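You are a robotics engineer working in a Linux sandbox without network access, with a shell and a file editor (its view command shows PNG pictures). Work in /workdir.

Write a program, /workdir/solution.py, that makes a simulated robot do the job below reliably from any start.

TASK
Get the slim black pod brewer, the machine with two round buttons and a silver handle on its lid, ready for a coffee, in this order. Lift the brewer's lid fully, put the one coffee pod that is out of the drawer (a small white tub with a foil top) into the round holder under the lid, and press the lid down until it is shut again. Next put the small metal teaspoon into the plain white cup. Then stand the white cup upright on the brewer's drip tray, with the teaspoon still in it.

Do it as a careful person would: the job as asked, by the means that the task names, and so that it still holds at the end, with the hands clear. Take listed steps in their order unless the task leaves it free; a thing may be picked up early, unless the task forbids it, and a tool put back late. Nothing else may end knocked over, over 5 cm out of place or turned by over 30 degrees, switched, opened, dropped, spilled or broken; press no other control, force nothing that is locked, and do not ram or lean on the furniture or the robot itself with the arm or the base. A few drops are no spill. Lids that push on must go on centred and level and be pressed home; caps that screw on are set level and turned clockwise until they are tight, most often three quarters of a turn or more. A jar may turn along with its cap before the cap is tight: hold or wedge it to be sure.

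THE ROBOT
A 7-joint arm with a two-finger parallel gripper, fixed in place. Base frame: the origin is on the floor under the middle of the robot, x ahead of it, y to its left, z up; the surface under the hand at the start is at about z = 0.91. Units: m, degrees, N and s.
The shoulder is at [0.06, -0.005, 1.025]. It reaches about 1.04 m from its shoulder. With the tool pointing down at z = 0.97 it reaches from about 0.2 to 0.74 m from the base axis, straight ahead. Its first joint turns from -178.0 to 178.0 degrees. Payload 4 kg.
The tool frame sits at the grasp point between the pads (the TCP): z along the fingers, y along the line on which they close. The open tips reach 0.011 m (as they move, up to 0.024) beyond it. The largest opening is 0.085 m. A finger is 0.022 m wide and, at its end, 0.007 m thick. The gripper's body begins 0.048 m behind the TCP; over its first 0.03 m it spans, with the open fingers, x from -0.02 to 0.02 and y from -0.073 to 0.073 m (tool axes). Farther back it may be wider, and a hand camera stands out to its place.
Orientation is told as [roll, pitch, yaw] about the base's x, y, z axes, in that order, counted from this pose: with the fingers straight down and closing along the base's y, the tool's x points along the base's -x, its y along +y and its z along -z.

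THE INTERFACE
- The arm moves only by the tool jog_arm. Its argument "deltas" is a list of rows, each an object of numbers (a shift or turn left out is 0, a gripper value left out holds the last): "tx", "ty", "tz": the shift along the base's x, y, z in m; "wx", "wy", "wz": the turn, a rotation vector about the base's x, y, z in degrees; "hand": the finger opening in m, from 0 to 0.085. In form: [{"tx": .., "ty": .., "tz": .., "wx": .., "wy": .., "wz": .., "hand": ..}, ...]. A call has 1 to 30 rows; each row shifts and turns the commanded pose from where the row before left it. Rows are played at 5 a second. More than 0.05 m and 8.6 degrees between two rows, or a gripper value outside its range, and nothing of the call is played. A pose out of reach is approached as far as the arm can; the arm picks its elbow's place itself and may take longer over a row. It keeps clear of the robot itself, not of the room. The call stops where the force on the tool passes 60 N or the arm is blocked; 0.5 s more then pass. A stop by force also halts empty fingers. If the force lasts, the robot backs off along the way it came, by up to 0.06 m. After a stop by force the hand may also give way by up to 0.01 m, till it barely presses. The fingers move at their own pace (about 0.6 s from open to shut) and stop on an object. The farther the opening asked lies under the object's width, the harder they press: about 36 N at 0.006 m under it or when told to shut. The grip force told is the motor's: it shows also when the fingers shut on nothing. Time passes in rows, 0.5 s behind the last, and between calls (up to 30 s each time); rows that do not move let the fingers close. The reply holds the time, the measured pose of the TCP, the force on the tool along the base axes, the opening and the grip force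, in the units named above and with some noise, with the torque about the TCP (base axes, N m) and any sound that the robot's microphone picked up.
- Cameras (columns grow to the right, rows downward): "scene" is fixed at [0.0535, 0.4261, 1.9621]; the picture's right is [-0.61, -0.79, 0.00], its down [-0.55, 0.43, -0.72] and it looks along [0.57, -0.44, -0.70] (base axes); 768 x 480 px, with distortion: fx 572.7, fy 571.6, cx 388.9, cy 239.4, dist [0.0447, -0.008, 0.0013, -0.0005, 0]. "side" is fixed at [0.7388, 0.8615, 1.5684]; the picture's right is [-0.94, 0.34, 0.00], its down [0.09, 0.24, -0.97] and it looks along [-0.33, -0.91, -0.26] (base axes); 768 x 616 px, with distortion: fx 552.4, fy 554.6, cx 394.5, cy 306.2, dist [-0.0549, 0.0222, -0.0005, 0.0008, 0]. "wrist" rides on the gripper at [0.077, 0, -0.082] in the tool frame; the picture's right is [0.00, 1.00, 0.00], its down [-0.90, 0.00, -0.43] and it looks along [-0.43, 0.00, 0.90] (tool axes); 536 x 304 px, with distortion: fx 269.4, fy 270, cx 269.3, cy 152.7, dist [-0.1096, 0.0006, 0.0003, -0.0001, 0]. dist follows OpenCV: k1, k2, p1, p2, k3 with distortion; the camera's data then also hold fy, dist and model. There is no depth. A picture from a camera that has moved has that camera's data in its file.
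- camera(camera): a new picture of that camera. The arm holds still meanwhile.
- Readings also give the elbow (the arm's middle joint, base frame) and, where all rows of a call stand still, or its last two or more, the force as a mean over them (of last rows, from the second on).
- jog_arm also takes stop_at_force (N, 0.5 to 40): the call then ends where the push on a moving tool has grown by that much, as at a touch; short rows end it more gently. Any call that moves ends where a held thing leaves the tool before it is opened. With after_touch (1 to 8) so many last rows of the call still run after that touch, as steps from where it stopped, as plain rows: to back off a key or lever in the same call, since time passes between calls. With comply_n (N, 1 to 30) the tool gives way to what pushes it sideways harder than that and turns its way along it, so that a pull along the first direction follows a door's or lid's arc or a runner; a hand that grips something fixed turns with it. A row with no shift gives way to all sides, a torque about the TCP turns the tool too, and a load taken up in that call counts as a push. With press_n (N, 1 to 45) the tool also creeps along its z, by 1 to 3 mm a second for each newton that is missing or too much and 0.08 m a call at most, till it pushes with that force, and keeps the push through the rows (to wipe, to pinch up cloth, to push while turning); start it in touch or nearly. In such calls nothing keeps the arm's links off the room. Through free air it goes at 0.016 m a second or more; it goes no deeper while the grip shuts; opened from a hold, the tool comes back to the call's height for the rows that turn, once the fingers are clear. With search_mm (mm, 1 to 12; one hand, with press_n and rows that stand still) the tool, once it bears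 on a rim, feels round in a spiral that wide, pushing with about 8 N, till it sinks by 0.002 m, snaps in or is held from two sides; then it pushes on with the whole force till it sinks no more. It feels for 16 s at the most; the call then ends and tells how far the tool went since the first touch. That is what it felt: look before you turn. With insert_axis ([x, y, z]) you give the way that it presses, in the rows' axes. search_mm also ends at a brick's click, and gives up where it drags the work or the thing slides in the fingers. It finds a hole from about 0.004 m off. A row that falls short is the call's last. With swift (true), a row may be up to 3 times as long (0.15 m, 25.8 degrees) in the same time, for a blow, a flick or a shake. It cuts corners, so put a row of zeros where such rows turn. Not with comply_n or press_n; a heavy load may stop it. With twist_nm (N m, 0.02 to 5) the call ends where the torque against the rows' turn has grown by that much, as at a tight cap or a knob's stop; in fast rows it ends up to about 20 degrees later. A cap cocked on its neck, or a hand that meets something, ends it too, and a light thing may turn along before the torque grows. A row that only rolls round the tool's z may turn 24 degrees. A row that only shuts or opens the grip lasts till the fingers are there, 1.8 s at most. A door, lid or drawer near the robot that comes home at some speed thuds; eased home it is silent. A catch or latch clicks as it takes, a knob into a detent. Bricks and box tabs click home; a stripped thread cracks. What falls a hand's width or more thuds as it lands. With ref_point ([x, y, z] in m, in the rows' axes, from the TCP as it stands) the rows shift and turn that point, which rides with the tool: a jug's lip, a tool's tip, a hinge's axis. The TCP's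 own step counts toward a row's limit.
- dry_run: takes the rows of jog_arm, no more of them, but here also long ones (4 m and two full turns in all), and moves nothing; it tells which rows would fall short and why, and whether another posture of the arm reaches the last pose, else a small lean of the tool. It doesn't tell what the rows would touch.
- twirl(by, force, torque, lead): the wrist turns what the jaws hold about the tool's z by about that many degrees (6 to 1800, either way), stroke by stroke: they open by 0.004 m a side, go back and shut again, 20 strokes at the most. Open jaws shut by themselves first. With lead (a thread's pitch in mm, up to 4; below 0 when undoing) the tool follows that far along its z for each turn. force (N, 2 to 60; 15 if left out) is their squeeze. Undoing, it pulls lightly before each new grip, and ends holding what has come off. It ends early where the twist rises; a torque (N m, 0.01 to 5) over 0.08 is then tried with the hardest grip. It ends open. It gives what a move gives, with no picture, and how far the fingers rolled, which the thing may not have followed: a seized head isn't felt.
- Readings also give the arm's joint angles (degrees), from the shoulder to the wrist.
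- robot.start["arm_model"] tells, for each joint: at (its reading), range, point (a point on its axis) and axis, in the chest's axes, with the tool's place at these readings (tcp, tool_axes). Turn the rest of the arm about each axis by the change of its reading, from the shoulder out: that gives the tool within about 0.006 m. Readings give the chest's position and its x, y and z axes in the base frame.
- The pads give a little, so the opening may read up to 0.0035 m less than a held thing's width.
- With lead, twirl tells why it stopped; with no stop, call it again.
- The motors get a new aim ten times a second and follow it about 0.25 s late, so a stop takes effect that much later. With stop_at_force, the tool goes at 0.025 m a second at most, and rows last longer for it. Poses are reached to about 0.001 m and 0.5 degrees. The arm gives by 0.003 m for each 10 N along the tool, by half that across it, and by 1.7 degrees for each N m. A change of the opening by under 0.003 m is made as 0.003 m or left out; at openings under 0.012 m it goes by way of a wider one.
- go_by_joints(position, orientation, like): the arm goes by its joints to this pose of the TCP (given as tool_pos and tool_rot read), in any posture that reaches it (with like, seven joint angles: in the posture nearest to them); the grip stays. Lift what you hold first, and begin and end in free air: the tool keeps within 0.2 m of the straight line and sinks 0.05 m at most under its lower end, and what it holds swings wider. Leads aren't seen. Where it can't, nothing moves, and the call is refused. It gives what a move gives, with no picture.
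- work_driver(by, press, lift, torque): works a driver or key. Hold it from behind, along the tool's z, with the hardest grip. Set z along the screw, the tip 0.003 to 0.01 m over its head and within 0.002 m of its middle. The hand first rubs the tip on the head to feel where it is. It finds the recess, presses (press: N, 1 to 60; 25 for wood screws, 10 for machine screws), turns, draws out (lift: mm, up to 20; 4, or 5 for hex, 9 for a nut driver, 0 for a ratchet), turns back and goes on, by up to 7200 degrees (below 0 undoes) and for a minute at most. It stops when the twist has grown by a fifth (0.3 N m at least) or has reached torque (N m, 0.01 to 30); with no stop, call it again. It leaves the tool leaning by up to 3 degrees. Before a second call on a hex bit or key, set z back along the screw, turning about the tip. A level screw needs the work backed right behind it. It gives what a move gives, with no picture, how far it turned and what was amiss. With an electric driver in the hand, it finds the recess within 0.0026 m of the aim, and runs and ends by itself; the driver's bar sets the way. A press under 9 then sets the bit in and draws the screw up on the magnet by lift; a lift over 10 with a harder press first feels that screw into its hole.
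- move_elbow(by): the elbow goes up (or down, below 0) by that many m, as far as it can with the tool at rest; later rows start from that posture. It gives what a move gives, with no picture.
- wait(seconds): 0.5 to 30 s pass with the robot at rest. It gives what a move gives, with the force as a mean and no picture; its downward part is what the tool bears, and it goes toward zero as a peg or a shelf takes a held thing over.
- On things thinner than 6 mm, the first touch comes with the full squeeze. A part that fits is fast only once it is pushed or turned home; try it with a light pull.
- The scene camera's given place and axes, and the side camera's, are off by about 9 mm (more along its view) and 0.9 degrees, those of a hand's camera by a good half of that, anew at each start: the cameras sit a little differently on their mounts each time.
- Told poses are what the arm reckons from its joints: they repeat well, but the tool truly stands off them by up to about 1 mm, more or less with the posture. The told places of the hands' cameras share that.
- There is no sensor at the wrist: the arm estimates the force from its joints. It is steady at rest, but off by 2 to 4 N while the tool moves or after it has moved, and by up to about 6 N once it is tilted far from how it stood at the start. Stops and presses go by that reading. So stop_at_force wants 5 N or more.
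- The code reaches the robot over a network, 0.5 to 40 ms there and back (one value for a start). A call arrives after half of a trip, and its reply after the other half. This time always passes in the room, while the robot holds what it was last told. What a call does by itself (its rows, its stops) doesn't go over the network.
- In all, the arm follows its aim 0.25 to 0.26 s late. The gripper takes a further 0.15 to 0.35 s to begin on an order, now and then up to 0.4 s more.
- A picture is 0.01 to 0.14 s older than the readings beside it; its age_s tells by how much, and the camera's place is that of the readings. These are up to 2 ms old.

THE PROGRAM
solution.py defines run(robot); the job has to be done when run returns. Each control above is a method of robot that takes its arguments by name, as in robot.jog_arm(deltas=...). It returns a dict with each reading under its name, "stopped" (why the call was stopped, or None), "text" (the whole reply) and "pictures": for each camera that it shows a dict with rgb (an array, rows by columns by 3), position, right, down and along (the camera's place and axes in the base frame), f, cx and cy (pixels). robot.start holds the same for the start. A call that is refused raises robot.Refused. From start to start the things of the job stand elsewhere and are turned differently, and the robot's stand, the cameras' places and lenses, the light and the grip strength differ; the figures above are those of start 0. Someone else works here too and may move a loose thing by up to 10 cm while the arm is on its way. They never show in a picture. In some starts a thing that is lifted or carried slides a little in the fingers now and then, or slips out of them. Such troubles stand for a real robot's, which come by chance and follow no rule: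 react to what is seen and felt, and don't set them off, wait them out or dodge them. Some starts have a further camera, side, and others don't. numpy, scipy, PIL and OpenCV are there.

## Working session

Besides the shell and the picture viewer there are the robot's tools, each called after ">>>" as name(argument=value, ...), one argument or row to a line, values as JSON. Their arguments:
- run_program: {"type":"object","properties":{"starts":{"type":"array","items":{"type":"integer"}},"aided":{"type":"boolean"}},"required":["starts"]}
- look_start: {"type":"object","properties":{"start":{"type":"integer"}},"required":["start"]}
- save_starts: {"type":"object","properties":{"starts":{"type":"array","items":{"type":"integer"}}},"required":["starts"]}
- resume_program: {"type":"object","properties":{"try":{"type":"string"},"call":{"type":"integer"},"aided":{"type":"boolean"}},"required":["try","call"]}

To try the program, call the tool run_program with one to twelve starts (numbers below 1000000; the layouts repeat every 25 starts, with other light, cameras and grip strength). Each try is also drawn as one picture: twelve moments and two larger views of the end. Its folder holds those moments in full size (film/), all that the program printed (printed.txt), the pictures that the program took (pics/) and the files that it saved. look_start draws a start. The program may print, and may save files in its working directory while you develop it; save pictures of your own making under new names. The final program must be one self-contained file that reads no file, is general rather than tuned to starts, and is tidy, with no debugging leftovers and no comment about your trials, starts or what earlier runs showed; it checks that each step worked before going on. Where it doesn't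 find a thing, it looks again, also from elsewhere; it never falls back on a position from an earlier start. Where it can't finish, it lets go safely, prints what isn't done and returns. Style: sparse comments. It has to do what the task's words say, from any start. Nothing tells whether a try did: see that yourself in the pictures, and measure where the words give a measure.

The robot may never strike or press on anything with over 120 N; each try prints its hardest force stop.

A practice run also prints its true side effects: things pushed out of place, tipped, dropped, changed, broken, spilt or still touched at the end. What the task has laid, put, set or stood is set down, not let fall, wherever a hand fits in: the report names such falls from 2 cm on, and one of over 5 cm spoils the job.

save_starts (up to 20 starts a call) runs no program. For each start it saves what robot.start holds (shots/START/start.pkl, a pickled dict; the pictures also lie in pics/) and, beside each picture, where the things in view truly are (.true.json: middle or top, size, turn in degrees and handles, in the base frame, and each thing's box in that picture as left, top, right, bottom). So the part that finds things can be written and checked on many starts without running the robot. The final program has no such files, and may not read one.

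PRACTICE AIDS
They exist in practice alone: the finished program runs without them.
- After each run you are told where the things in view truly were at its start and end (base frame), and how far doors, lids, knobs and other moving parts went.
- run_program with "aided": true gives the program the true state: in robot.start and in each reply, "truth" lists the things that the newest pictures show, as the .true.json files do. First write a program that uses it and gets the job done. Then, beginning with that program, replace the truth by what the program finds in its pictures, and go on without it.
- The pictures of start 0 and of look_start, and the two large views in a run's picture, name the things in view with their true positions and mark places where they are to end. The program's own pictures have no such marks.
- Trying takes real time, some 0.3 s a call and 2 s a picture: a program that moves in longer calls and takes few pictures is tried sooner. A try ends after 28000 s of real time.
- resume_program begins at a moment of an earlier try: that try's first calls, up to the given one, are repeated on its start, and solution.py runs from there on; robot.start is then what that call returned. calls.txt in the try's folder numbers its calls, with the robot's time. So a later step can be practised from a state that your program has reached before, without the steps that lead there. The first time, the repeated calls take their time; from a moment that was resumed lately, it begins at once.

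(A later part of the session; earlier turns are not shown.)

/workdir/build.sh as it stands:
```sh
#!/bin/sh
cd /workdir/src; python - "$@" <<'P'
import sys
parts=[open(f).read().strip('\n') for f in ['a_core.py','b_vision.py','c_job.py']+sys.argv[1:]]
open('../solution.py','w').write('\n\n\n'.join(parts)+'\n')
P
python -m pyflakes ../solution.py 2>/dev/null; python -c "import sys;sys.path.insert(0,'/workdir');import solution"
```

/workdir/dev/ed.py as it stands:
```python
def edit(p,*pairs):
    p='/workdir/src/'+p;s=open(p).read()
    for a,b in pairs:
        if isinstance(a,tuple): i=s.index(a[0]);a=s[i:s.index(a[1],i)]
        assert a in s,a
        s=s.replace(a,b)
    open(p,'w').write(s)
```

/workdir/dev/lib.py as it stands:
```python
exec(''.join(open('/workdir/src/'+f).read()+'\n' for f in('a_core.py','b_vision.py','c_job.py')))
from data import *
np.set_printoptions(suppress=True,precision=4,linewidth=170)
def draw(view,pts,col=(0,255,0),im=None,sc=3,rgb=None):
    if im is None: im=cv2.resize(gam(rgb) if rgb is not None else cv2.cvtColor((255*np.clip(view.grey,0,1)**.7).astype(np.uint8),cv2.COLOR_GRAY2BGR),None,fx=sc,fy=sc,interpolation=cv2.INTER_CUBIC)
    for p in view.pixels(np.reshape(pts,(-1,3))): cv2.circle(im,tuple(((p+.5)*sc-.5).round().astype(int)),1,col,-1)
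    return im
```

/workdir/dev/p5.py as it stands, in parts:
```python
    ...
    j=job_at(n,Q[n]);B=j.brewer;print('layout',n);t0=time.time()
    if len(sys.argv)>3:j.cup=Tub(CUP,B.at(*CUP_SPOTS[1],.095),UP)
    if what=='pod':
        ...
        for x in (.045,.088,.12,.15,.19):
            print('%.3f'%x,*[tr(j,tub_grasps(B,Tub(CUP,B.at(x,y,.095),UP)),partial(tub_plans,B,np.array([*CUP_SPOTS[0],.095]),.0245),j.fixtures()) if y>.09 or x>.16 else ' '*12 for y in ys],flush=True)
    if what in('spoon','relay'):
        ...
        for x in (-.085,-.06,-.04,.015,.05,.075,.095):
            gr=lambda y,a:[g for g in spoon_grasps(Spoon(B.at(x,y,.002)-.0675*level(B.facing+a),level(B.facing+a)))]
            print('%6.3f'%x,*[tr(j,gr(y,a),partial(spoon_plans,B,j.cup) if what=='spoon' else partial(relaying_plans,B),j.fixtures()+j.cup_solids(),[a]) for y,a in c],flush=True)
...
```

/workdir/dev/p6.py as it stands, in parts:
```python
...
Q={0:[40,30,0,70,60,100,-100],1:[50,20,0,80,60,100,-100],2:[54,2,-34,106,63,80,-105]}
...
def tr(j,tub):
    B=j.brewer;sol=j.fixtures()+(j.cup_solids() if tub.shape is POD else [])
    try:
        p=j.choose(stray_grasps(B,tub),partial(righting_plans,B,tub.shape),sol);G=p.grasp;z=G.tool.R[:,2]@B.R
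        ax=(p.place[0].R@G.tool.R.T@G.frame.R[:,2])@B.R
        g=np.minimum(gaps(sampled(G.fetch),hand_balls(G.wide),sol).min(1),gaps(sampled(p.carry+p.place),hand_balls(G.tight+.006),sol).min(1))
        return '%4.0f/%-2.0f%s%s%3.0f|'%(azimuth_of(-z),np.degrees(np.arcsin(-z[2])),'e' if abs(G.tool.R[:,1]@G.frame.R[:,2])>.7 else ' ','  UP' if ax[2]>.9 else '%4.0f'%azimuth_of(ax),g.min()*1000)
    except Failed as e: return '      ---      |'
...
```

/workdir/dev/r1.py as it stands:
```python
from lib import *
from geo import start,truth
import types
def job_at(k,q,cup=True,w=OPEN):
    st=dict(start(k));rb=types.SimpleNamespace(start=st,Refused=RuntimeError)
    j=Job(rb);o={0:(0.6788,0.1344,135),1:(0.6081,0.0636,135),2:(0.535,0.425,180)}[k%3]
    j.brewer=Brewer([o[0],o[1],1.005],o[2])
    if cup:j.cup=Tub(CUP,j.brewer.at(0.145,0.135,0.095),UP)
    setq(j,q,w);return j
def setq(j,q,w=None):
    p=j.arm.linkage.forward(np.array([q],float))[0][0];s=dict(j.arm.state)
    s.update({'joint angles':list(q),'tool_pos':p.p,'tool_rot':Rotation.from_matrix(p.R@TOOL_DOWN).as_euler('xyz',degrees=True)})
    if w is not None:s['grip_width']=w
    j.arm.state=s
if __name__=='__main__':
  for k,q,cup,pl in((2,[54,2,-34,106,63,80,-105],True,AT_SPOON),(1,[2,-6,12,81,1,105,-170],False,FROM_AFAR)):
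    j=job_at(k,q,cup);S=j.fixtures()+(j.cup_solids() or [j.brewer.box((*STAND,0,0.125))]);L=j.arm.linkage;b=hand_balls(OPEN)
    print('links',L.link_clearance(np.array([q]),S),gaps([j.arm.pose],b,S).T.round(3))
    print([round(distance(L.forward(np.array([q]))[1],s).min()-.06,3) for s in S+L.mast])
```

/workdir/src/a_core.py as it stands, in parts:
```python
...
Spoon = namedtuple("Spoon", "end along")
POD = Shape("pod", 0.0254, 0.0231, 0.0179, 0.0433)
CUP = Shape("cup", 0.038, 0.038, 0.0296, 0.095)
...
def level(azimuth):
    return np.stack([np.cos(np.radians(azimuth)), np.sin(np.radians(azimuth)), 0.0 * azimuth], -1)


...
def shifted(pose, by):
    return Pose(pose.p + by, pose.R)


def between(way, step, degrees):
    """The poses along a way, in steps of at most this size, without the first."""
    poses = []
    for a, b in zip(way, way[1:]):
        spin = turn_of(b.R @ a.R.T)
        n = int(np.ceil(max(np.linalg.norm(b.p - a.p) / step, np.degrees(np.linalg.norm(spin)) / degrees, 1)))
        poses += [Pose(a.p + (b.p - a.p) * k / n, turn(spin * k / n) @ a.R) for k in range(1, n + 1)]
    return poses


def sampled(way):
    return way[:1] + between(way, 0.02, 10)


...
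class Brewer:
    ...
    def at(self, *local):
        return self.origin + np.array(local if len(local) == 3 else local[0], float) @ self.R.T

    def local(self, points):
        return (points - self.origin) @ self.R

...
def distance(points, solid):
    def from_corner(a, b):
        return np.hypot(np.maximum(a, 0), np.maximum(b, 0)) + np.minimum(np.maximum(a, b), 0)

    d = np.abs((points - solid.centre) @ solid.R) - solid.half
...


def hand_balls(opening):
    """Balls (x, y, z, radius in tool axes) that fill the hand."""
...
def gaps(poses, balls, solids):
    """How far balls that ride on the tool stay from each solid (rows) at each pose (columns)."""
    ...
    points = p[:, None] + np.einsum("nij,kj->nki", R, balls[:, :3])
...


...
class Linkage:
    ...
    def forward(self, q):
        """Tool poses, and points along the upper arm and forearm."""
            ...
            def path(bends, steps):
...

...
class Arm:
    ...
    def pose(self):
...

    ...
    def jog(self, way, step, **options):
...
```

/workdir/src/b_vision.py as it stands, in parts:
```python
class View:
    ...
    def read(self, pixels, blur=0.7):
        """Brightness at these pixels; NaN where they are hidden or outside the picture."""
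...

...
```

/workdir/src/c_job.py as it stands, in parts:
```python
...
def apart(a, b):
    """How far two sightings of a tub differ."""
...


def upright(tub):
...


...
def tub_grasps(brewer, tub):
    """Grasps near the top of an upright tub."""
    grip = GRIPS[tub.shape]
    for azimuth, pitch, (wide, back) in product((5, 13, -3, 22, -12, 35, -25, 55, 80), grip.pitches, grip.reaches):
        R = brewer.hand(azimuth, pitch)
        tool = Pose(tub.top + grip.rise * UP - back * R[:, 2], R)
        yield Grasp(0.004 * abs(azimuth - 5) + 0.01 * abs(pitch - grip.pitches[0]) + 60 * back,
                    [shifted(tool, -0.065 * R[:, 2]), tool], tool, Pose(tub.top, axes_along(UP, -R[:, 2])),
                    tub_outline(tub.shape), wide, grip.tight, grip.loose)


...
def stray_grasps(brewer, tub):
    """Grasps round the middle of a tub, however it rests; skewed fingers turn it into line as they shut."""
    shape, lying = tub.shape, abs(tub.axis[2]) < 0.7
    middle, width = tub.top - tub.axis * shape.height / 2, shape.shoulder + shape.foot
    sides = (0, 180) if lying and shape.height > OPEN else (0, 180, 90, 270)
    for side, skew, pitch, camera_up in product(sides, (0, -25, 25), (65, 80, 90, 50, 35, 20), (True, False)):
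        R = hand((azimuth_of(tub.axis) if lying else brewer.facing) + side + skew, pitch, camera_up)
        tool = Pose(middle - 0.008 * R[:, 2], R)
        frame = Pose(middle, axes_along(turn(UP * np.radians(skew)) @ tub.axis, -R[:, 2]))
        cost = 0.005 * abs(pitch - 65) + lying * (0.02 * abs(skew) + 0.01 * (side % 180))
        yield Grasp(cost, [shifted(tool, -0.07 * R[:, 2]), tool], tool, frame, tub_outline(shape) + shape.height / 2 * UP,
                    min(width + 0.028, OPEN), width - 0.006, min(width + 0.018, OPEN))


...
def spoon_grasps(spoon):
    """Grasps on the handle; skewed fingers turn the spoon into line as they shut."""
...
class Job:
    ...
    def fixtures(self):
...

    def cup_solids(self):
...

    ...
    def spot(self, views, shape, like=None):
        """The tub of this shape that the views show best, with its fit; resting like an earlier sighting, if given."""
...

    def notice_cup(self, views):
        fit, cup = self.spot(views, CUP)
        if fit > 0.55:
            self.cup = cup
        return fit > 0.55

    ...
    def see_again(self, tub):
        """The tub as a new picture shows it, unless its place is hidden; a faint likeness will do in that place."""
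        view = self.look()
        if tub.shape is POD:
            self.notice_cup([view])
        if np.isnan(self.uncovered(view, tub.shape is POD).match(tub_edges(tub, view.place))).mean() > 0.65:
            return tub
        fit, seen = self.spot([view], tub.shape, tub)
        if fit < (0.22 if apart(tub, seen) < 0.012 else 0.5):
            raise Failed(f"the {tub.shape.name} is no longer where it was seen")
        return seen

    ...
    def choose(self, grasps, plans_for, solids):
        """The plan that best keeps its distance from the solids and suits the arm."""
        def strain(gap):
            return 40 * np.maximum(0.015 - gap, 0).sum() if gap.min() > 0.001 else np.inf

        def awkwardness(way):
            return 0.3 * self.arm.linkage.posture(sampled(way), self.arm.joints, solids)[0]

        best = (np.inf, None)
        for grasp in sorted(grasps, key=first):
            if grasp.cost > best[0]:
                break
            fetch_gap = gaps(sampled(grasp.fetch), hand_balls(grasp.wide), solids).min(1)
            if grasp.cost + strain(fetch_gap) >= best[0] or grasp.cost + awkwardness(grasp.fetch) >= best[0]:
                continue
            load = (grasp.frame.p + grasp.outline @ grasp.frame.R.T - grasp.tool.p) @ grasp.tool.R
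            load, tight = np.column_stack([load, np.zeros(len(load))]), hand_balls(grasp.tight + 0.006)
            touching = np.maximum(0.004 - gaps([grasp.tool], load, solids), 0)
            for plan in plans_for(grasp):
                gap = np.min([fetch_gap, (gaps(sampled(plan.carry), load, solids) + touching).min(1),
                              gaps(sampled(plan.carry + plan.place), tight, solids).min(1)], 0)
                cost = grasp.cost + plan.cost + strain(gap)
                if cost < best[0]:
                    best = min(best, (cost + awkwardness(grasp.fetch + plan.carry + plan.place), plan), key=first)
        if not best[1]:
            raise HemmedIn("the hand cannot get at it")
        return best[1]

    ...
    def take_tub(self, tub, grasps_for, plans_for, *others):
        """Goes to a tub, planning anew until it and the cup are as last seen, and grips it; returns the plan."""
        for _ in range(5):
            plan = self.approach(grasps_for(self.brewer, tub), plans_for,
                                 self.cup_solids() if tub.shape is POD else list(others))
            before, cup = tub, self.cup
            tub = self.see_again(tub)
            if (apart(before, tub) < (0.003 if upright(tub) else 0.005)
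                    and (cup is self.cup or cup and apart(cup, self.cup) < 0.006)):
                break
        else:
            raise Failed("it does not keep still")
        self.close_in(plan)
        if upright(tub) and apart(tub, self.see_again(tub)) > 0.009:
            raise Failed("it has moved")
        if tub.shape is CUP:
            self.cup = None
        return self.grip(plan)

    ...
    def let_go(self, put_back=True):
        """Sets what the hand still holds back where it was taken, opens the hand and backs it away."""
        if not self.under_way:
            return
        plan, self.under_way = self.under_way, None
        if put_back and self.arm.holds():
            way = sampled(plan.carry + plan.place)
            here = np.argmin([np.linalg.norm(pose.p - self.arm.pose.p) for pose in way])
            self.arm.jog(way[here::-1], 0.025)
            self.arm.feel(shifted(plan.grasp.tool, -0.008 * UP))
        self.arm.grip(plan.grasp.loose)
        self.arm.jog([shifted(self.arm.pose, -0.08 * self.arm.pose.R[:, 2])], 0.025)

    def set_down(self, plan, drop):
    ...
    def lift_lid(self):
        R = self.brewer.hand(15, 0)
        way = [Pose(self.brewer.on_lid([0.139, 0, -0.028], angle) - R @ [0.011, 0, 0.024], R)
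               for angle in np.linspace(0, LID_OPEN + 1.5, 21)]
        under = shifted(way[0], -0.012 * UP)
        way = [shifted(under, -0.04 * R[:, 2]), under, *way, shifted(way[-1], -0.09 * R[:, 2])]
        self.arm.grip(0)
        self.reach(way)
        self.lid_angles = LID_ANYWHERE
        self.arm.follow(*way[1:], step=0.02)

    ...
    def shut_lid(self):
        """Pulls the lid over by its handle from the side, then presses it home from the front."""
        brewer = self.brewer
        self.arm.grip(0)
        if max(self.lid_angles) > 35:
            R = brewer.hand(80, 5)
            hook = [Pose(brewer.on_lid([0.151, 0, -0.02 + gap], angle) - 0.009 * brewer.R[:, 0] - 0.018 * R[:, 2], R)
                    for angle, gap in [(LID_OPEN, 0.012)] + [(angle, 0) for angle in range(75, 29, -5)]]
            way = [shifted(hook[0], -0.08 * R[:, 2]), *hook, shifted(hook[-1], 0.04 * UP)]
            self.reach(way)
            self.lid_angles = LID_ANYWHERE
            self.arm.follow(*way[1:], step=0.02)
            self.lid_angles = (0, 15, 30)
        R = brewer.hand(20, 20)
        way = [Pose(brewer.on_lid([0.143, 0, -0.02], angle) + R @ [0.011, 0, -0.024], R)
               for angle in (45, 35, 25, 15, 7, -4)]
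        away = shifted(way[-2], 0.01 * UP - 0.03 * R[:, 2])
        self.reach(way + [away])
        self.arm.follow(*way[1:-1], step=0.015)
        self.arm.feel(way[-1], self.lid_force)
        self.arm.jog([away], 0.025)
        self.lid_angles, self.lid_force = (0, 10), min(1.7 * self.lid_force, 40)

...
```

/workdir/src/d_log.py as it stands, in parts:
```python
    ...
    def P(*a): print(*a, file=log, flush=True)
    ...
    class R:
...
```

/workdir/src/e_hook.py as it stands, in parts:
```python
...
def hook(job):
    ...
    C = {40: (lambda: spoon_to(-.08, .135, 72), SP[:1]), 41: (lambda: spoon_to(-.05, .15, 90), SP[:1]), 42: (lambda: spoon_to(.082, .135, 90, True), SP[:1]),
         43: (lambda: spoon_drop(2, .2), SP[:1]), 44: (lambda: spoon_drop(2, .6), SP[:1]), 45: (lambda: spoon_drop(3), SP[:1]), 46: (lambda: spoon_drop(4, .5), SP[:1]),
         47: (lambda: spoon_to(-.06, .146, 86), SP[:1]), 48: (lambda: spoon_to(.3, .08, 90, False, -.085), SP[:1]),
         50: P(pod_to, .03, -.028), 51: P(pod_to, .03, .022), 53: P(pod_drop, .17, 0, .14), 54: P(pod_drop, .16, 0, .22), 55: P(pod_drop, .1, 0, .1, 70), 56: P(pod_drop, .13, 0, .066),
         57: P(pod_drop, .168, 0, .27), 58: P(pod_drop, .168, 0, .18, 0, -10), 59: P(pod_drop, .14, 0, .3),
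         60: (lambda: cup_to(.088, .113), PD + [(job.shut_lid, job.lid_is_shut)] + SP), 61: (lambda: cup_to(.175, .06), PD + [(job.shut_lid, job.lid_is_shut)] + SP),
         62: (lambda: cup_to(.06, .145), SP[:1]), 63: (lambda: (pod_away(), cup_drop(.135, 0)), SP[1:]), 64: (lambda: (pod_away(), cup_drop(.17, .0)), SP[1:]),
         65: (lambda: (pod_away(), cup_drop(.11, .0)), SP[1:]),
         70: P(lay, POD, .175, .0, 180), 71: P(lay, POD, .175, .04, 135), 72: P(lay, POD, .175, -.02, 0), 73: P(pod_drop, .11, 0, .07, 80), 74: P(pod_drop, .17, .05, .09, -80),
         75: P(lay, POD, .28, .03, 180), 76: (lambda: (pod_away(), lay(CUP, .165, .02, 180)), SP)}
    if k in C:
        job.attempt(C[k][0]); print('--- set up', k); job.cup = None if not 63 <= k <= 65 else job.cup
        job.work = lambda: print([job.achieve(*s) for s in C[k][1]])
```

```bash
cd /workdir; cat > /tmp/e1.py <<'P'
import sys; sys.path.insert(0,'/workdir/dev')
from ed import edit
edit('c_job.py',
("""    def notice_cup(self, views):
        fit, cup = self.spot(views, CUP)
""","""    def notice_cup(self, views, like=None):
        fit, cup = self.spot(views, CUP, like)
"""),
("""        if tub.shape is POD:
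            self.notice_cup([view])
""","""        if tub.shape is POD and self.cup:
            self.notice_cup([view], self.cup)
"""),
("(cup is self.cup or cup and apart(cup, self.cup) < 0.006)","(cup is self.cup or apart(cup, self.cup) < 0.006)"),
("        if upright(tub) and apart(tub, self.see_again(tub)) > 0.009:","        if grasps_for is tub_grasps and apart(tub, self.see_again(tub)) > 0.009:"),
("""                gap = np.min([fetch_gap, (gaps(sampled(plan.carry), load, solids) + touching).min(1),
                              gaps(sampled(plan.carry + plan.place), tight, solids).min(1)], 0)
""","""                way = plan.carry + plan.place + [backed(plan.place[-1], 0.05)]
                gap = np.min([fetch_gap, (gaps(sampled(plan.carry), load, solids) + touching).min(1),
                              gaps(sampled(way), tight, solids).min(1)], 0)
"""),
("""        self.arm.jog([shifted(self.arm.pose, -0.08 * self.arm.pose.R[:, 2])], 0.025)
""","""        way = [backed(self.arm.pose, 0.01 * k) for k in range(9)]
        gap = gaps(way, hand_balls(self.arm.opening), self.fixtures() + self.cup_solids()).min(0)
        self.arm.jog([way[np.cumprod(gap > min(gap[0] - 0.002, 0.005)).sum() - 1]], 0.025)
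"""),
("[shifted(tool, -0.065 * R[:, 2]), tool]","[backed(tool, 0.065), tool]"),
("[shifted(tool, -0.07 * R[:, 2]), tool]","[backed(tool, 0.07), tool]"),
("[shifted(under, -0.04 * R[:, 2]), under, *way, shifted(way[-1], -0.09 * R[:, 2])]","[backed(under, 0.04), under, *way, backed(way[-1], 0.09)]"),
("[shifted(hook[0], -0.08 * R[:, 2]),","[backed(hook[0], 0.08),"),
)
edit('a_core.py',("def between(way","def backed(pose, by):\n    return shifted(pose, -by * pose.R[:, 2])\n\n\ndef between(way"))
P
python /tmp/e1.py; cd dev; sed -i 's/B.at(x,y,.002)-.0675/B.at(x,y,0)-.0675/; s/CUP_SPOTS\[0\]/CUP_SPOT/; s/CUP_SPOTS\[1\]/CUP_ASIDE/' p5.py; P='[(.177,0),(.11,0),(.06,0.01),(.16,-.04),(.195,.07),(.27,-.05)]'; (python p6.py 1 pod "$P" > /tmp/a.txt &  (python p5.py pod 1; cat > /tmp/s.py <<'Q'
from p5 import *
for n in range(3):
    j=job_at(n,Q[n]);B=j.brewer
    for x in (-.04,.015,.05):
        print(n,x,*[tr(j,list(spoon_grasps(Spoon(B.at(x,y,0)-.0675*level(B.facing+a),level(B.facing+a)))),partial(spoon_plans,B,j.cup),j.fixtures()+j.cup_solids(),[a]) for y,a in [(.135,90),(.135,65),(.135,115)]])
Q
PYTHONPATH=. python /tmp/s.py) > /tmp/b.txt; wait); cat /tmp/a.txt /tmp/b.txt
```

```text
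layout 1
                           0              45              90             135             180             225             270             315            down
0.177  0.000    0/50   UP 10|  45/65   UP  8|  65/65   UP  2| 135/90   UP  7|   0/50 -135 10|-135/90   UP  7| -65/80   UP  2| -45/80   UP  7|   0/35 -135 11|
0.110  0.000    0/35   UP  9|  20/50   UP 10|   0/50e  35  8| -20/50 -135 10|   0/50 -135 10|  45/50 -135  6|   0/50e -35  8| -20/35   UP  9|   0/35 -135 11|
0.060  0.010    0/35   UP  9| -20/35e  35  4|   0/35e  35  4| -20/35 -135  8|   0/35 -135  9| -20/35e -35  4|   0/35e -35  4| -20/35   UP  8|   0/35 -135  8|
0.160 -0.040    0/50   UP 10|  20/50   UP  5|   0/80e  35 12| -20/65  135 11|   0/50 -135 10|  20/90   UP  2|   0/80e -35 12| -20/65   UP 11|   0/35 -135 11|
0.195  0.070    0/50   UP  8|  20/20   UP  1|  90/90   UP  9| 135/90   UP 12| 155/90   UP 12| -45/80e -35 12| -90/80   UP 12| -45/65   UP 11| -25/50 -135 11|
0.270 -0.050    0/50   UP 10|  20/35   UP  9|   0/80e  35 12| 135/90   UP 13| 180/90   UP  9| -45/90e -35 12| -65/80   UP  4| -45/90   UP 13|   0/50 -135 11|
103.98807096481323
layout 1
            -0.035       -0.015        0.000        0.015        0.035        0.080        0.120
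0.026   13/11 n  2    5/11 n  2    5/11 n  2   -3/11 n  2  -12/11 n  2     ---          ---     
0.030   13/11 n  2    5/11 n  3    5/11 n  3   -3/11 n  3  -12/11 n  2     ---          ---     
0.050    5/11 n  7    5/11   10    5/11   11   -3/11   11  -12/11    8     ---          ---     
0.090    5/11   12    5/11   12    5/11   12   -3/11   12  -12/11    3     ---                  
0.115    5/11   12    5/11   12    5/11   12   -3/11   12  -12/11    5     ---                  
0.165    5/11   12    5/11   12    5/11   12    5/11   12    5/11   12                          
0.190    5/11   12    5/11   12    5/11   12    5/11   12    5/11   12  -25/11    9             
44.77601194381714Traceback (most recent call last):
  File "/tmp/s.py", line 1, in <module>
    from p5 import *
  File "/workdir/dev/p5.py", line 1, in <module>
    from lib import *
  File "/workdir/dev/lib.py", line 1, in <module>
    exec(''.join(open('/workdir/src/'+f).read()+'\n' for f in('a_core.py','b_vision.py','c_job.py')))
    ~~~~^^^^^^^^^^^^^^^^^^^^^^^^^^^^^^^^^^^^^^^^^^^^^^^^^^^^^^^^^^^^^^^^^^^^^^^^^^^^^^^^^^^^^^^^^^^^^
  File "<string>", line 9, in <module>
ModuleNotFoundError: No module named 'cv2'
```

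```bash
cd /workdir/dev; cp /tmp/s.py p7.py; python p7.py; cd ..; python - <<'P'
import re
s=open('src/e_hook.py').read()
s=s.replace("70: P(lay, POD, .175, .0, 180)","70: P(lay, POD, .175, .0, 160)").replace("76: (lambda","77: P(pod_drop, .165, 0.01, .24, 0, 10), 78: P(pod_drop, .15, 0, .16, 0, 20), 76: (lambda")
open('src/e_hook.py','w').write(s)
P
./build.sh d_log.py e_hook.py
```

```text
0 -0.04   0/62 d13  8   0/71 d21  7 -20/62 d13  8
0 0.015   0/62 d13  8   0/71 d21  7   0/71 d21  7
0 0.05  20/62 d13  3   0/71 d21  5      ---     
1 -0.04 -20/71 d21  7   0/71 d21  7 -40/71 d21  7
1 0.015   0/71 d21  7   0/71 d21  7   0/71 d21  7
1 0.05  20/62 d13  3  20/71 d21  6      ---     
2 -0.04   0/62 d13  8   0/71 d21  7 -20/62 d13  8
2 0.015   0/71 d21  7   0/71 d21  7   0/71 d21  7
2 0.05  20/62 d13  3   0/71 d21  5      ---     
```

>>> run_program(
  starts=[1776,1802,1877,1926,1950,1900],
  aided=true,
)

```text
start 1776: the program ran to its end; ended at 351 s after 219 calls; force stops 1, the hardest at 60 N; side effects: spilled 366 ml or g; brewer was pushed out of place; something was spilt; picture: runs/024_start1776/film.png
truly, at the start (base frame, m): brewer lid middle [0.571, 0.1, 1.272], turned to 0.0 degrees (shut 0.0, open 80.0); dark roast pod middle [0.544, 0.127, 1.043], turned 135.0 degrees; teaspoon middle [0.502, -0.021, 1.007], turned 135.0 degrees; coffee cup middle [0.41, 0.071, 1.053], turned 135.0 degrees; brewer's drip tray top [0.56, 0.112, 1.022], turned 135.0 degrees; pod brewer middle [0.608, 0.064, 1.131], turned -135.0 degrees; dishwasher tablet middle [0.397, -0.225, 0.922], turned 135.0 degrees; pod stand middle [0.536, 0.048, 0.962], turned -135.0 degrees; dishwasher tablet middle [0.44, -0.267, 0.922], turned 135.0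 degrees; tablet tray middle [0.403, -0.262, 0.922], turned 135.0 degrees; brewer tank middle [0.663, 0.008, 1.25], turned -135.0 degrees; dishwasher tablet middle [0.366, -0.256, 0.922], turned 135.0 degrees; dishwasher tablet middle [0.409, -0.298, 0.922], turned 135.0 degrees; large cup button middle [0.543, 0.098, 1.286], slid to -0.0 (shut 0.0, open 0.002); pod drawer middle [0.493, 0.09, 0.939], slid to 0.0 (shut 0.0, open 0.25); coffee pod box middle [0.727, -0.122, 1.332], turned -135.0 degrees
truly, at the end (base frame, m): brewer lid middle [0.578, 0.183, 1.322], turned to 51.1 degrees (shut 0.0, open 80.0); dark roast pod middle [0.327, 0.267, 0.942], turned 41.0 degrees; brewer top [0.571, 0.203, 1.207], turned -159.0 degrees; teaspoon middle [0.493, -0.029, 1.007], turned 137.0 degrees; coffee cup middle [0.41, 0.071, 1.053], turned 135.0 degrees; brewer's drip tray top [0.57, 0.206, 1.022], turned 111.0 degrees; large cup button middle [0.558, 0.175, 1.346], slid to -0.0 (shut 0.0, open 0.002); small cup button middle [0.599, 0.191, 1.346], slid to -0.0 (shut 0.0, open 0.002); pod brewer middle [0.595, 0.142, 1.131], turned -159.0 degrees; ice button middle [0.702, 0.267, 1.18], slid to -0.0 (shut 0.0, open 0.002); hazelnut pod middle [0.447, 0.136, 0.95], turned 175.0 degrees; pod stand middle [0.536, 0.048, 0.962], turned -135.0 degrees; ice maker lid middle [0.776, 0.193, 1.241], turned to -0.0 degrees (shut 0.0, open 85.0); pod drawer middle [0.493, 0.09, 0.939], slid to 0.0 (shut 0.0, open 0.25); sealed water jug middle [0.613, 0.419, 1.047], turned -135.0 degrees; white cloth middle [0.431, 0.353, 0.921], its own corners [[0.406, 0.457, 0.921], [0.406, 0.456, 0.923], [0.516, 0.292, 0.923], [0.518, 0.293, 0.921]], 58% lying open
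truly, parts that move: brewer lid turns from 0 (shut) to 80 (open) degrees: 0 at the start, 0 to 80 on the way, 51.1 at the end; large cup button slides from 0 (shut) to 2 (open) mm: -0 at the start, -0 to -0 on the way, -0 at the end; pod drawer slides from 0 (shut) to 250 (open) mm: 0 at the start, 0 to 0 on the way, 0 at the end; small cup button slides from 0 (shut) to 2 (open) mm: -0 at the start, -0 to -0 on the way, -0 at the end; ice button slides from 0 (shut) to 2 (open) mm: -0 at the start, -0 to -0 on the way, -0 at the end; ice maker lid turns from 0 (shut) to 85 (open) degrees: -0 at the start, -0 to -0 on the way, -0 at the end
--- set up 71
load pod: the pod is not in sight
load pod: the arm fell short
load pod: the arm fell short
[False]

start 1802: the program ran to its end; ended at 162 s after 85 calls; force stops 0; side effects: none; picture: runs/024_start1802/film.png
truly, at the start (base frame, m): brewer lid middle [0.483, 0.425, 1.272], turned to 0.0 degrees (shut 0.0, open 80.0); dark roast pod middle [0.445, 0.425, 1.043], turned -180.0 degrees; teaspoon middle [0.52, 0.29, 1.007], turned -180.0 degrees; coffee cup middle [0.39, 0.29, 1.053], turned 180.0 degrees; brewer's drip tray top [0.467, 0.425, 1.022], turned 180.0 degrees; dishwasher tablet middle [0.59, 0.072, 0.922], turned -180.0 degrees; dishwasher tablet middle [0.59, 0.028, 0.922], turned -180.0 degrees; tablet tray middle [0.62, 0.05, 0.922], turned -180.0 degrees; dishwasher tablet middle [0.65, 0.072, 0.922], turned -180.0 degrees; dishwasher tablet middle [0.65, 0.028, 0.922], turned -180.0 degrees; blue tumbler middle [0.629, -0.15, 0.992], turned 180.0 degrees; pod stand middle [0.495, 0.363, 0.962], turned -90.0 degrees; pod drawer middle [0.435, 0.362, 0.939],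 slid to 0.0 (shut 0.0, open 0.25); pod brewer middle [0.535, 0.425, 1.131], turned -90.0 degrees; large cup button middle [0.465, 0.403, 1.286], slid to -0.0 (shut 0.0, open 0.002); brewer tank middle [0.613, 0.425, 1.25], turned -90.0 degrees
truly, at the end (base frame, m): brewer lid middle [0.513, 0.425, 1.342], turned to 79.9 degrees (shut 0.0, open 80.0); dark roast pod middle [0.47, 0.425, 1.229], turned 131.0 degrees; teaspoon middle [0.52, 0.29, 1.007], turned 180.0 degrees; coffee cup middle [0.39, 0.29, 1.053], turned 180.0 degrees; brewer's drip tray top [0.467, 0.426, 1.022], turned 180.0 degrees; large cup button middle [0.524, 0.403, 1.362], slid to -0.0 (shut 0.0, open 0.002); small cup button middle [0.525, 0.447, 1.362], slid to -0.0 (shut 0.0, open 0.002); brewer tank middle [0.613, 0.425, 1.25], turned -90.0 degrees; ice button middle [0.458, 0.635, 1.18], slid to -0.0 (shut 0.0, open 0.002); ice maker lid middle [0.562, 0.635, 1.241], turned to -0.0 degrees (shut 0.0, open 85.0); pod brewer middle [0.535, 0.425, 1.131], turned -90.0 degrees; garlic jar middle [0.51, 0.428, 1.677], turned -105.0 degrees; chili paste jar middle [0.51, 0.316, 1.675], turned -105.0 degrees; oregano jar middle [0.505, 0.372, 1.693], turned -105.0 degrees; salt canister middle [0.52, 0.5, 1.694], turned -105.0 degrees; garlic paste jar middle [0.51, 0.256, 1.68], turned -105.0 degrees
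truly, parts that move: brewer lid turns from 0 (shut) to 80 (open) degrees: 0 at the start, 0 to 80 on the way, 79.9 at the end; pod drawer slides from 0 (shut) to 250 (open) mm: 0 at the start, 0 to 0 on the way, 0 at the end; large cup button slides from 0 (shut) to 2 (open) mm: -0 at the start, -0 to -0 on the way, -0 at the end; small cup button slides from 0 (shut) to 2 (open) mm: -0 at the start, -0 to -0 on the way, -0 at the end; ice button slides from 0 (shut) to 2 (open) mm: -0 at the start, -0 to -0 on the way, -0 at the end; ice maker lid turns from 0 (shut) to 85 (open) degrees: -0 at the start, -0 to -0 on the way, -0 at the end
--- set up 72
[True]

start 1877: the program ran to its end; ended at 324 s after 157 calls; force stops 0; side effects: none; picture: runs/024_start1877/film.png
truly, at the start (base frame, m): brewer lid middle [0.483, 0.425, 1.272], turned to 0.0 degrees (shut 0.0, open 80.0); dark roast pod middle [0.445, 0.425, 1.043], turned -180.0 degrees; teaspoon middle [0.52, 0.29, 1.007], turned -180.0 degrees; coffee cup middle [0.39, 0.29, 1.053], turned 180.0 degrees; brewer's drip tray top [0.467, 0.425, 1.022], turned 180.0 degrees; dishwasher tablet middle [0.59, 0.072, 0.922], turned -180.0 degrees; dishwasher tablet middle [0.59, 0.028, 0.922], turned -180.0 degrees; tablet tray middle [0.62, 0.05, 0.922], turned -180.0 degrees; dishwasher tablet middle [0.65, 0.072, 0.922], turned -180.0 degrees; dishwasher tablet middle [0.65, 0.028, 0.922], turned -180.0 degrees; blue tumbler middle [0.629, -0.15, 0.992], turned 180.0 degrees; pod stand middle [0.495, 0.363, 0.962], turned -90.0 degrees; pod drawer middle [0.435, 0.362, 0.939], slid to 0.0 (shut 0.0, open 0.25); pod brewer middle [0.535, 0.425, 1.131], turned -90.0 degrees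; large cup button middle [0.465, 0.403, 1.286], slid to -0.0 (shut 0.0, open 0.002); brewer tank middle [0.613, 0.425, 1.25], turned -90.0 degrees
truly, at the end (base frame, m): brewer lid middle [0.513, 0.425, 1.342], turned to 79.8 degrees (shut 0.0, open 80.0); dark roast pod middle [0.469, 0.426, 1.229], turned 140.0 degrees; teaspoon middle [0.52, 0.29, 1.007], turned 180.0 degrees; coffee cup middle [0.39, 0.29, 1.053], turned 180.0 degrees; brewer's drip tray top [0.467, 0.425, 1.022], turned 180.0 degrees; large cup button middle [0.524, 0.403, 1.362], slid to -0.0 (shut 0.0, open 0.002); small cup button middle [0.524, 0.447, 1.362], slid to -0.0 (shut 0.0, open 0.002); brewer tank middle [0.613, 0.425, 1.25], turned -90.0 degrees; ice button middle [0.458, 0.635, 1.18], slid to -0.0 (shut 0.0, open 0.002); ice maker lid middle [0.562, 0.635, 1.241], turned to -0.0 degrees (shut 0.0, open 85.0); pod brewer middle [0.535, 0.425, 1.131], turned -90.0 degrees; garlic jar middle [0.51, 0.428, 1.677], turned -105.0 degrees; chili paste jar middle [0.51, 0.316, 1.675], turned -105.0 degrees; oregano jar middle [0.505, 0.372, 1.693], turned -105.0 degrees; salt canister middle [0.52, 0.5, 1.694], turned -105.0 degrees; garlic paste jar middle [0.51, 0.256, 1.68], turned -105.0 degrees
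truly, parts that move: brewer lid turns from 0 (shut) to 80 (open) degrees: 0 at the start, 0 to 80 on the way, 79.8 at the end; pod drawer slides from 0 (shut) to 250 (open) mm: 0 at the start, 0 to 0 on the way, 0 at the end; large cup button slides from 0 (shut) to 2 (open) mm: -0 at the start, -0 to -0 on the way, -0 at the end; small cup button slides from 0 (shut) to 2 (open) mm: -0 at the start, -0 to -0 on the way, -0 at the end; ice button slides from 0 (shut) to 2 (open) mm: -0 at the start, -0 to -0 on the way, -0 at the end; ice maker lid turns from 0 (shut) to 85 (open) degrees: -0 at the start, -0 to -0 on the way, -0 at the end; dishwasher door turns from 0 (shut) to 88 (open) degrees: 0 at the start, 0 to 0 on the way, 0 at the end
--- set up 75
load pod: the pod is no longer where it was seen
[True]

start 1926: the program ran to its end; ended at 215 s after 112 calls; force stops 0; side effects: none; picture: runs/024_start1926/film.png
truly, at the start (base frame, m): brewer lid middle [0.571, 0.1, 1.272], turned to 0.0 degrees (shut 0.0, open 80.0); dark roast pod middle [0.544, 0.127, 1.043], turned 135.0 degrees; teaspoon middle [0.502, -0.021, 1.007], turned 135.0 degrees; coffee cup middle [0.41, 0.071, 1.053], turned 135.0 degrees; brewer's drip tray top [0.56, 0.112, 1.022], turned 135.0 degrees; pod brewer middle [0.608, 0.064, 1.131], turned -135.0 degrees; dishwasher tablet middle [0.397, -0.225, 0.922], turned 135.0 degrees; pod stand middle [0.536, 0.048, 0.962], turned -135.0 degrees; dishwasher tablet middle [0.44, -0.267, 0.922], turned 135.0 degrees; tablet tray middle [0.403, -0.262, 0.922], turned 135.0 degrees; brewer tank middle [0.663, 0.008, 1.25], turned -135.0 degrees; dishwasher tablet middle [0.366, -0.256, 0.922], turned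 135.0 degrees; dishwasher tablet middle [0.409, -0.298, 0.922], turned 135.0 degrees; large cup button middle [0.543, 0.098, 1.286], slid to -0.0 (shut 0.0, open 0.002); pod drawer middle [0.493, 0.09, 0.939], slid to 0.0 (shut 0.0, open 0.25); coffee pod box middle [0.727, -0.122, 1.332], turned -135.0 degrees
truly, at the end (base frame, m): brewer lid middle [0.593, 0.079, 1.342], turned to 79.9 degrees (shut 0.0, open 80.0); dark roast pod middle [0.562, 0.109, 1.229], turned 93.0 degrees; teaspoon middle [0.502, -0.021, 1.007], turned 135.0 degrees; coffee cup middle [0.475, 0.057, 1.053], turned 134.0 degrees; brewer's drip tray top [0.56, 0.112, 1.022], turned 135.0 degrees; large cup button middle [0.585, 0.056, 1.362], slid to -0.0 (shut 0.0, open 0.002); small cup button middle [0.616, 0.087, 1.362], slid to -0.0 (shut 0.0, open 0.002); brewer tank middle [0.663, 0.008, 1.25], turned -135.0 degrees; ice button middle [0.702, 0.267, 1.18], slid to -0.0 (shut 0.0, open 0.002); ice maker lid middle [0.776, 0.193, 1.241], turned to -0.0 degrees (shut 0.0, open 85.0); pod brewer middle [0.608, 0.064, 1.131], turned -135.0 degrees; garlic jar middle [0.593, 0.083, 1.677], turned -150.0 degrees; chili paste jar middle [0.513, 0.004, 1.675], turned -150.0 degrees; oregano jar middle [0.549, 0.047, 1.693], turned -150.0 degrees; salt canister middle [0.651, 0.127, 1.694], turned -150.0 degrees; garlic paste jar middle [0.471, -0.038, 1.68], turned -150.0 degrees
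truly, parts that move: brewer lid turns from 0 (shut) to 80 (open) degrees: 0 at the start, 0 to 80 on the way, 79.9 at the end; large cup button slides from 0 (shut) to 2 (open) mm: -0 at the start, -0 to -0 on the way, -0 at the end; pod drawer slides from 0 (shut) to 250 (open) mm: 0 at the start, 0 to 0 on the way, 0 at the end; small cup button slides from 0 (shut) to 2 (open) mm: -0 at the start, -0 to -0 on the way, -0 at the end; ice button slides from 0 (shut) to 2 (open) mm: -0 at the start, -0 to -0 on the way, -0 at the end; ice maker lid turns from 0 (shut) to 85 (open) degrees: -0 at the start, -0 to -0 on the way, -0 at the end
--- set up 77
[True]

start 1950: the program ran to its end; ended at 312 s after 150 calls; force stops 0; side effects: dark roast pod on the floor; picture: runs/024_start1950/film.png
truly, at the start (base frame, m): brewer lid middle [0.642, 0.171, 1.272], turned to 0.0 degrees (shut 0.0, open 80.0); dark roast pod middle [0.615, 0.198, 1.043], turned 135.0 degrees; teaspoon middle [0.573, 0.049, 1.007], turned 135.0 degrees; coffee cup middle [0.481, 0.141, 1.053], turned 135.0 degrees; brewer's drip tray top [0.631, 0.182, 1.022], turned 135.0 degrees; dishwasher tablet middle [0.468, -0.154, 0.922], turned 135.0 degrees; dishwasher tablet middle [0.511, -0.197, 0.922], turned 135.0 degrees; dishwasher tablet middle [0.437, -0.185, 0.922], turned 135.0 degrees; tablet tray middle [0.474, -0.191, 0.922], turned 135.0 degrees; dishwasher tablet middle [0.479, -0.228, 0.922], turned 135.0 degrees; pod stand middle [0.606, 0.118, 0.962], turned -135.0 degrees; pod brewer middle [0.679, 0.134, 1.131], turned -135.0 degrees; decaf pod middle [0.468, 0.157, 0.95], turned -145.0 degrees; blue tumbler middle [0.339, -0.339, 0.992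], turned 135.0 degrees; brewer tank middle [0.734, 0.079, 1.25], turned -135.0 degrees; pod drawer middle [0.564, 0.161, 0.939], slid to 0.0 (shut 0.0, open 0.25)
truly, at the end (base frame, m): brewer lid middle [0.663, 0.15, 1.342], turned to 80.0 degrees (shut 0.0, open 80.0); dark roast pod middle [-0.142, 0.526, 0.02], turned -149.0 degrees; teaspoon middle [0.573, 0.049, 1.007], turned 135.0 degrees; coffee cup middle [0.481, 0.141, 1.053], turned 135.0 degrees; brewer's drip tray top [0.631, 0.183, 1.022], turned 135.0 degrees; large cup button middle [0.656, 0.126, 1.362], slid to -0.0 (shut 0.0, open 0.002); small cup button middle [0.687, 0.157, 1.362], slid to -0.0 (shut 0.0, open 0.002); brewer tank middle [0.734, 0.079, 1.25], turned -135.0 degrees; ice button middle [0.773, 0.337, 1.18], slid to -0.0 (shut 0.0, open 0.002); ice maker lid middle [0.846, 0.264, 1.241], turned to -0.0 degrees (shut 0.0, open 85.0); pod brewer middle [0.679, 0.134, 1.131], turned -135.0 degrees; garlic jar middle [0.663, 0.154, 1.677], turned -150.0 degrees; chili paste jar middle [0.584, 0.075, 1.675], turned -150.0 degrees; oregano jar middle [0.62, 0.118, 1.693], turned -150.0 degrees; salt canister middle [0.721, 0.198, 1.694], turned -150.0 degrees; garlic paste jar middle [0.542, 0.033, 1.68], turned -150.0 degrees
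truly, parts that move: brewer lid turns from 0 (shut) to 80 (open) degrees: 0 at the start, 0 to 80 on the way, 80 at the end; pod drawer slides from 0 (shut) to 250 (open) mm: 0 at the start, 0 to 0 on the way, 0 at the end; large cup button slides from 0 (shut) to 2 (open) mm: -0 at the start, -0 to -0 on the way, -0 at the end; small cup button slides from 0 (shut) to 2 (open) mm: -0 at the start, -0 to -0 on the way, -0 at the end; ice button slides from 0 (shut) to 2 (open) mm: -0 at the start, -0 to -0 on the way, -0 at the end; ice maker lid turns from 0 (shut) to 85 (open) degrees: -0 at the start, -0 to -0 on the way, -0 at the end
--- set up 78
load pod: the pod is not in sight
load pod: the pod is not in sight
load pod: the pod is not in sight
load pod: the pod is not in sight
load pod: the pod is not in sight
load pod: the pod is not in sight
load pod: the pod is not in sight
load pod: the pod is not in sight
[False]

start 1900: the program ran to its end; ended at 182 s after 113 calls; force stops 0; side effects: none; picture: runs/024_start1900/film.png
truly, at the start (base frame, m): brewer lid middle [0.642, 0.171, 1.272], turned to 0.0 degrees (shut 0.0, open 80.0); dark roast pod middle [0.615, 0.198, 1.043], turned 135.0 degrees; teaspoon middle [0.573, 0.049, 1.007], turned 135.0 degrees; coffee cup middle [0.481, 0.141, 1.053], turned 135.0 degrees; brewer's drip tray top [0.631, 0.182, 1.022], turned 135.0 degrees; dishwasher tablet middle [0.468, -0.154, 0.922], turned 135.0 degrees; dishwasher tablet middle [0.511, -0.197, 0.922], turned 135.0 degrees; dishwasher tablet middle [0.437, -0.185, 0.922], turned 135.0 degrees; tablet tray middle [0.474, -0.191, 0.922], turned 135.0 degrees; dishwasher tablet middle [0.479, -0.228, 0.922], turned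 135.0 degrees; pod stand middle [0.606, 0.118, 0.962], turned -135.0 degrees; pod brewer middle [0.679, 0.134, 1.131], turned -135.0 degrees; decaf pod middle [0.468, 0.157, 0.95], turned -145.0 degrees; blue tumbler middle [0.339, -0.339, 0.992], turned 135.0 degrees; brewer tank middle [0.734, 0.079, 1.25], turned -135.0 degrees; pod drawer middle [0.564, 0.161, 0.939], slid to 0.0 (shut 0.0, open 0.25)
truly, at the end (base frame, m): brewer lid middle [0.642, 0.171, 1.272], turned to -0.0 degrees (shut 0.0, open 80.0); dark roast pod middle [0.633, 0.181, 1.229], turned 141.0 degrees; brewer top [0.633, 0.18, 1.207], turned -135.0 degrees; teaspoon middle [0.638, 0.201, 1.089], turned 166.0 degrees; coffee cup middle [0.633, 0.181, 1.069], turned 135.0 degrees; brewer's drip tray top [0.631, 0.183, 1.022], turned 135.0 degrees; hazelnut pod middle [0.518, 0.206, 0.95], turned 175.0 degrees; decaf pod middle [0.468, 0.157, 0.95], turned -145.0 degrees; large cup button middle [0.614, 0.168, 1.286], slid to -0.0 (shut 0.0, open 0.002); small cup button middle [0.645, 0.2, 1.286], slid to -0.0 (shut 0.0, open 0.002); pod drawer middle [0.564, 0.161, 0.939], slid to 0.0 (shut 0.0, open 0.25); white cloth middle [0.502, 0.423, 0.921], its own corners [[0.477, 0.528, 0.921], [0.477, 0.527, 0.923], [0.586, 0.363, 0.923], [0.589, 0.364, 0.921]], 58% lying open; pod stand middle [0.606, 0.118, 0.962], turned -135.0 degrees; pod brewer middle [0.679, 0.134, 1.131], turned -135.0 degrees; ice button middle [0.773, 0.337, 1.18], slid to -0.0 (shut 0.0, open 0.002); sealed water jug middle [0.684, 0.49, 1.047], turned -135.0 degrees
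truly, parts that move: brewer lid turns from 0 (shut) to 80 (open) degrees: 0 at the start, 0 to 80 on the way, -0 at the end; pod drawer slides from 0 (shut) to 250 (open) mm: 0 at the start, 0 to 0 on the way, 0 at the end; large cup button slides from 0 (shut) to 2 (open) mm: -0 at the start, -0 to -0 on the way, -0 at the end; small cup button slides from 0 (shut) to 2 (open) mm: -0 at the start, -0 to -0 on the way, -0 at the end; ice button slides from 0 (shut) to 2 (open) mm: -0 at the start, -0 to -0 on the way, -0 at the end; ice maker lid turns from 0 (shut) to 85 (open) degrees: -0 at the start, -0 to -0 on the way, -0 at the end
<lambda>: the hand cannot get at it
--- set up 76
[True, True]
```

```bash
cd /workdir; sed -n '/choose plan(0.2/,/thud/p' runs/024_start1776/log.txt | grep -v spot_tub | cut -c1-125 | tail -16; cd dev; cat > /tmp/g.py <<'P'
import sys;sys.path.insert(0,'/workdir/dev')
from lib import *
from r1 import *
import re
j=job_at(1,[32,15,26,93,-20,73,-90]);j.lid_angles=[80];B=j.brewer
for q in ([32,15,26,93,-20,73,-90],[29,14,27,82,-19,87,-92],[36,6,23,70,-15,101,-106]):
    p=j.arm.linkage.forward(np.array([q],float))[0][0];b=hand_balls(.058);S=j.fixtures()+j.cup_solids()
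    g=gaps([p],b,S)[:,0];k=g.argmin();pts=p.p+b[:,:3]@p.R.T;d=distance(pts,S[k])-b[:,3]
    print(B.local(p.p),'x',p.R[:,0]@B.R,'z',p.R[:,2]@B.R,'gap',g.min().round(4),k,b[d.argmin()],B.local(pts[d.argmin()]))
P
python /tmp/g.py; ls ../runs/024_start1776/film
```

```text
    follow jog 52.6 [0.172 0.042 0.04 ] w 0.0408 F [-0.  1. -1.] q [ 32.  15.  26.  92. -21.  74. -90.]  
        * dark roast pod [0.175 0.04  0.031] -50 84
    feel jog 54.7 [0.172 0.041 0.033] w 0.0408 F [-1.  1.  0.] q [ 31.  15.  26.  93. -21.  73. -90.] stopped in row 8: the f
        * dark roast pod [0.174 0.04  0.024] -53 83
    let_go jog 55.8 [0.172 0.041 0.033] w 0.0588 F [-1.  1. -0.] q [ 31.  15.  26.  93. -21.  73. -90.]  
        * dark roast pod [0.17  0.035 0.021] -134 90
    let_go jog 56.9 [0.162 0.053 0.097] w 0.0576 F [-1. -0. -9.] q [ 30.  14.  26.  83. -19.  85. -92.]  
        * dark roast pod [0.17  0.035 0.02 ] -134 90
        * brewer lid 79.9
load_pod cpu 7
    reach jog 59.2 [0.229 0.075 0.205] w 0.0584 F [-6.  2. -3.] q [  36.    5.   22.   73.  -15.   99. -106.]  
        * dark roast pod [ 0.264  0.043 -0.063] -93 180
        * teaspoon [-0.063  0.125  0.002] 6 0
        * pod brewer ([0.541, 0.107, 1.158], -136.0, 13)
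        * brewer lid 77.4
    reach go_ 62.9 [0.225 0.067 0.224] w 0.0588 F [ 1. -3.  1.] q [  48.    5.  -20.   77.   35.  103. -120.]  thud
[0.1718 0.0482 0.0351] x [-0.7024  0.6772 -0.2191] z [ 0.156  -0.1539 -0.9757] gap -0.0019 21 [ 0.082  0.009 -0.094  0.016] [0.1058 0.1247 0.1088]
[0.1563 0.0641 0.1013] x [-0.6797  0.7005 -0.2177] z [ 0.1772 -0.1311 -0.9754] gap -0.0004 15 [ 0.    -0.04  -0.085  0.019] [0.1128 0.0472 0.1829]
[0.2254 0.0801 0.2147] x [-0.696   0.6833 -0.2206] z [ 0.1545 -0.1576 -0.9753] gap 0.0577 15 [ 0.    -0.052 -0.062  0.018] [0.1794 0.0528 0.2754]
00_0s.png
01_12s.png
02_38s.png
03_59s.png
04_88s.png
05_112s.png
06_140s.png
07_166s.png
08_210s.png
09_248s.png
10_308s.png
11_351s.png
```

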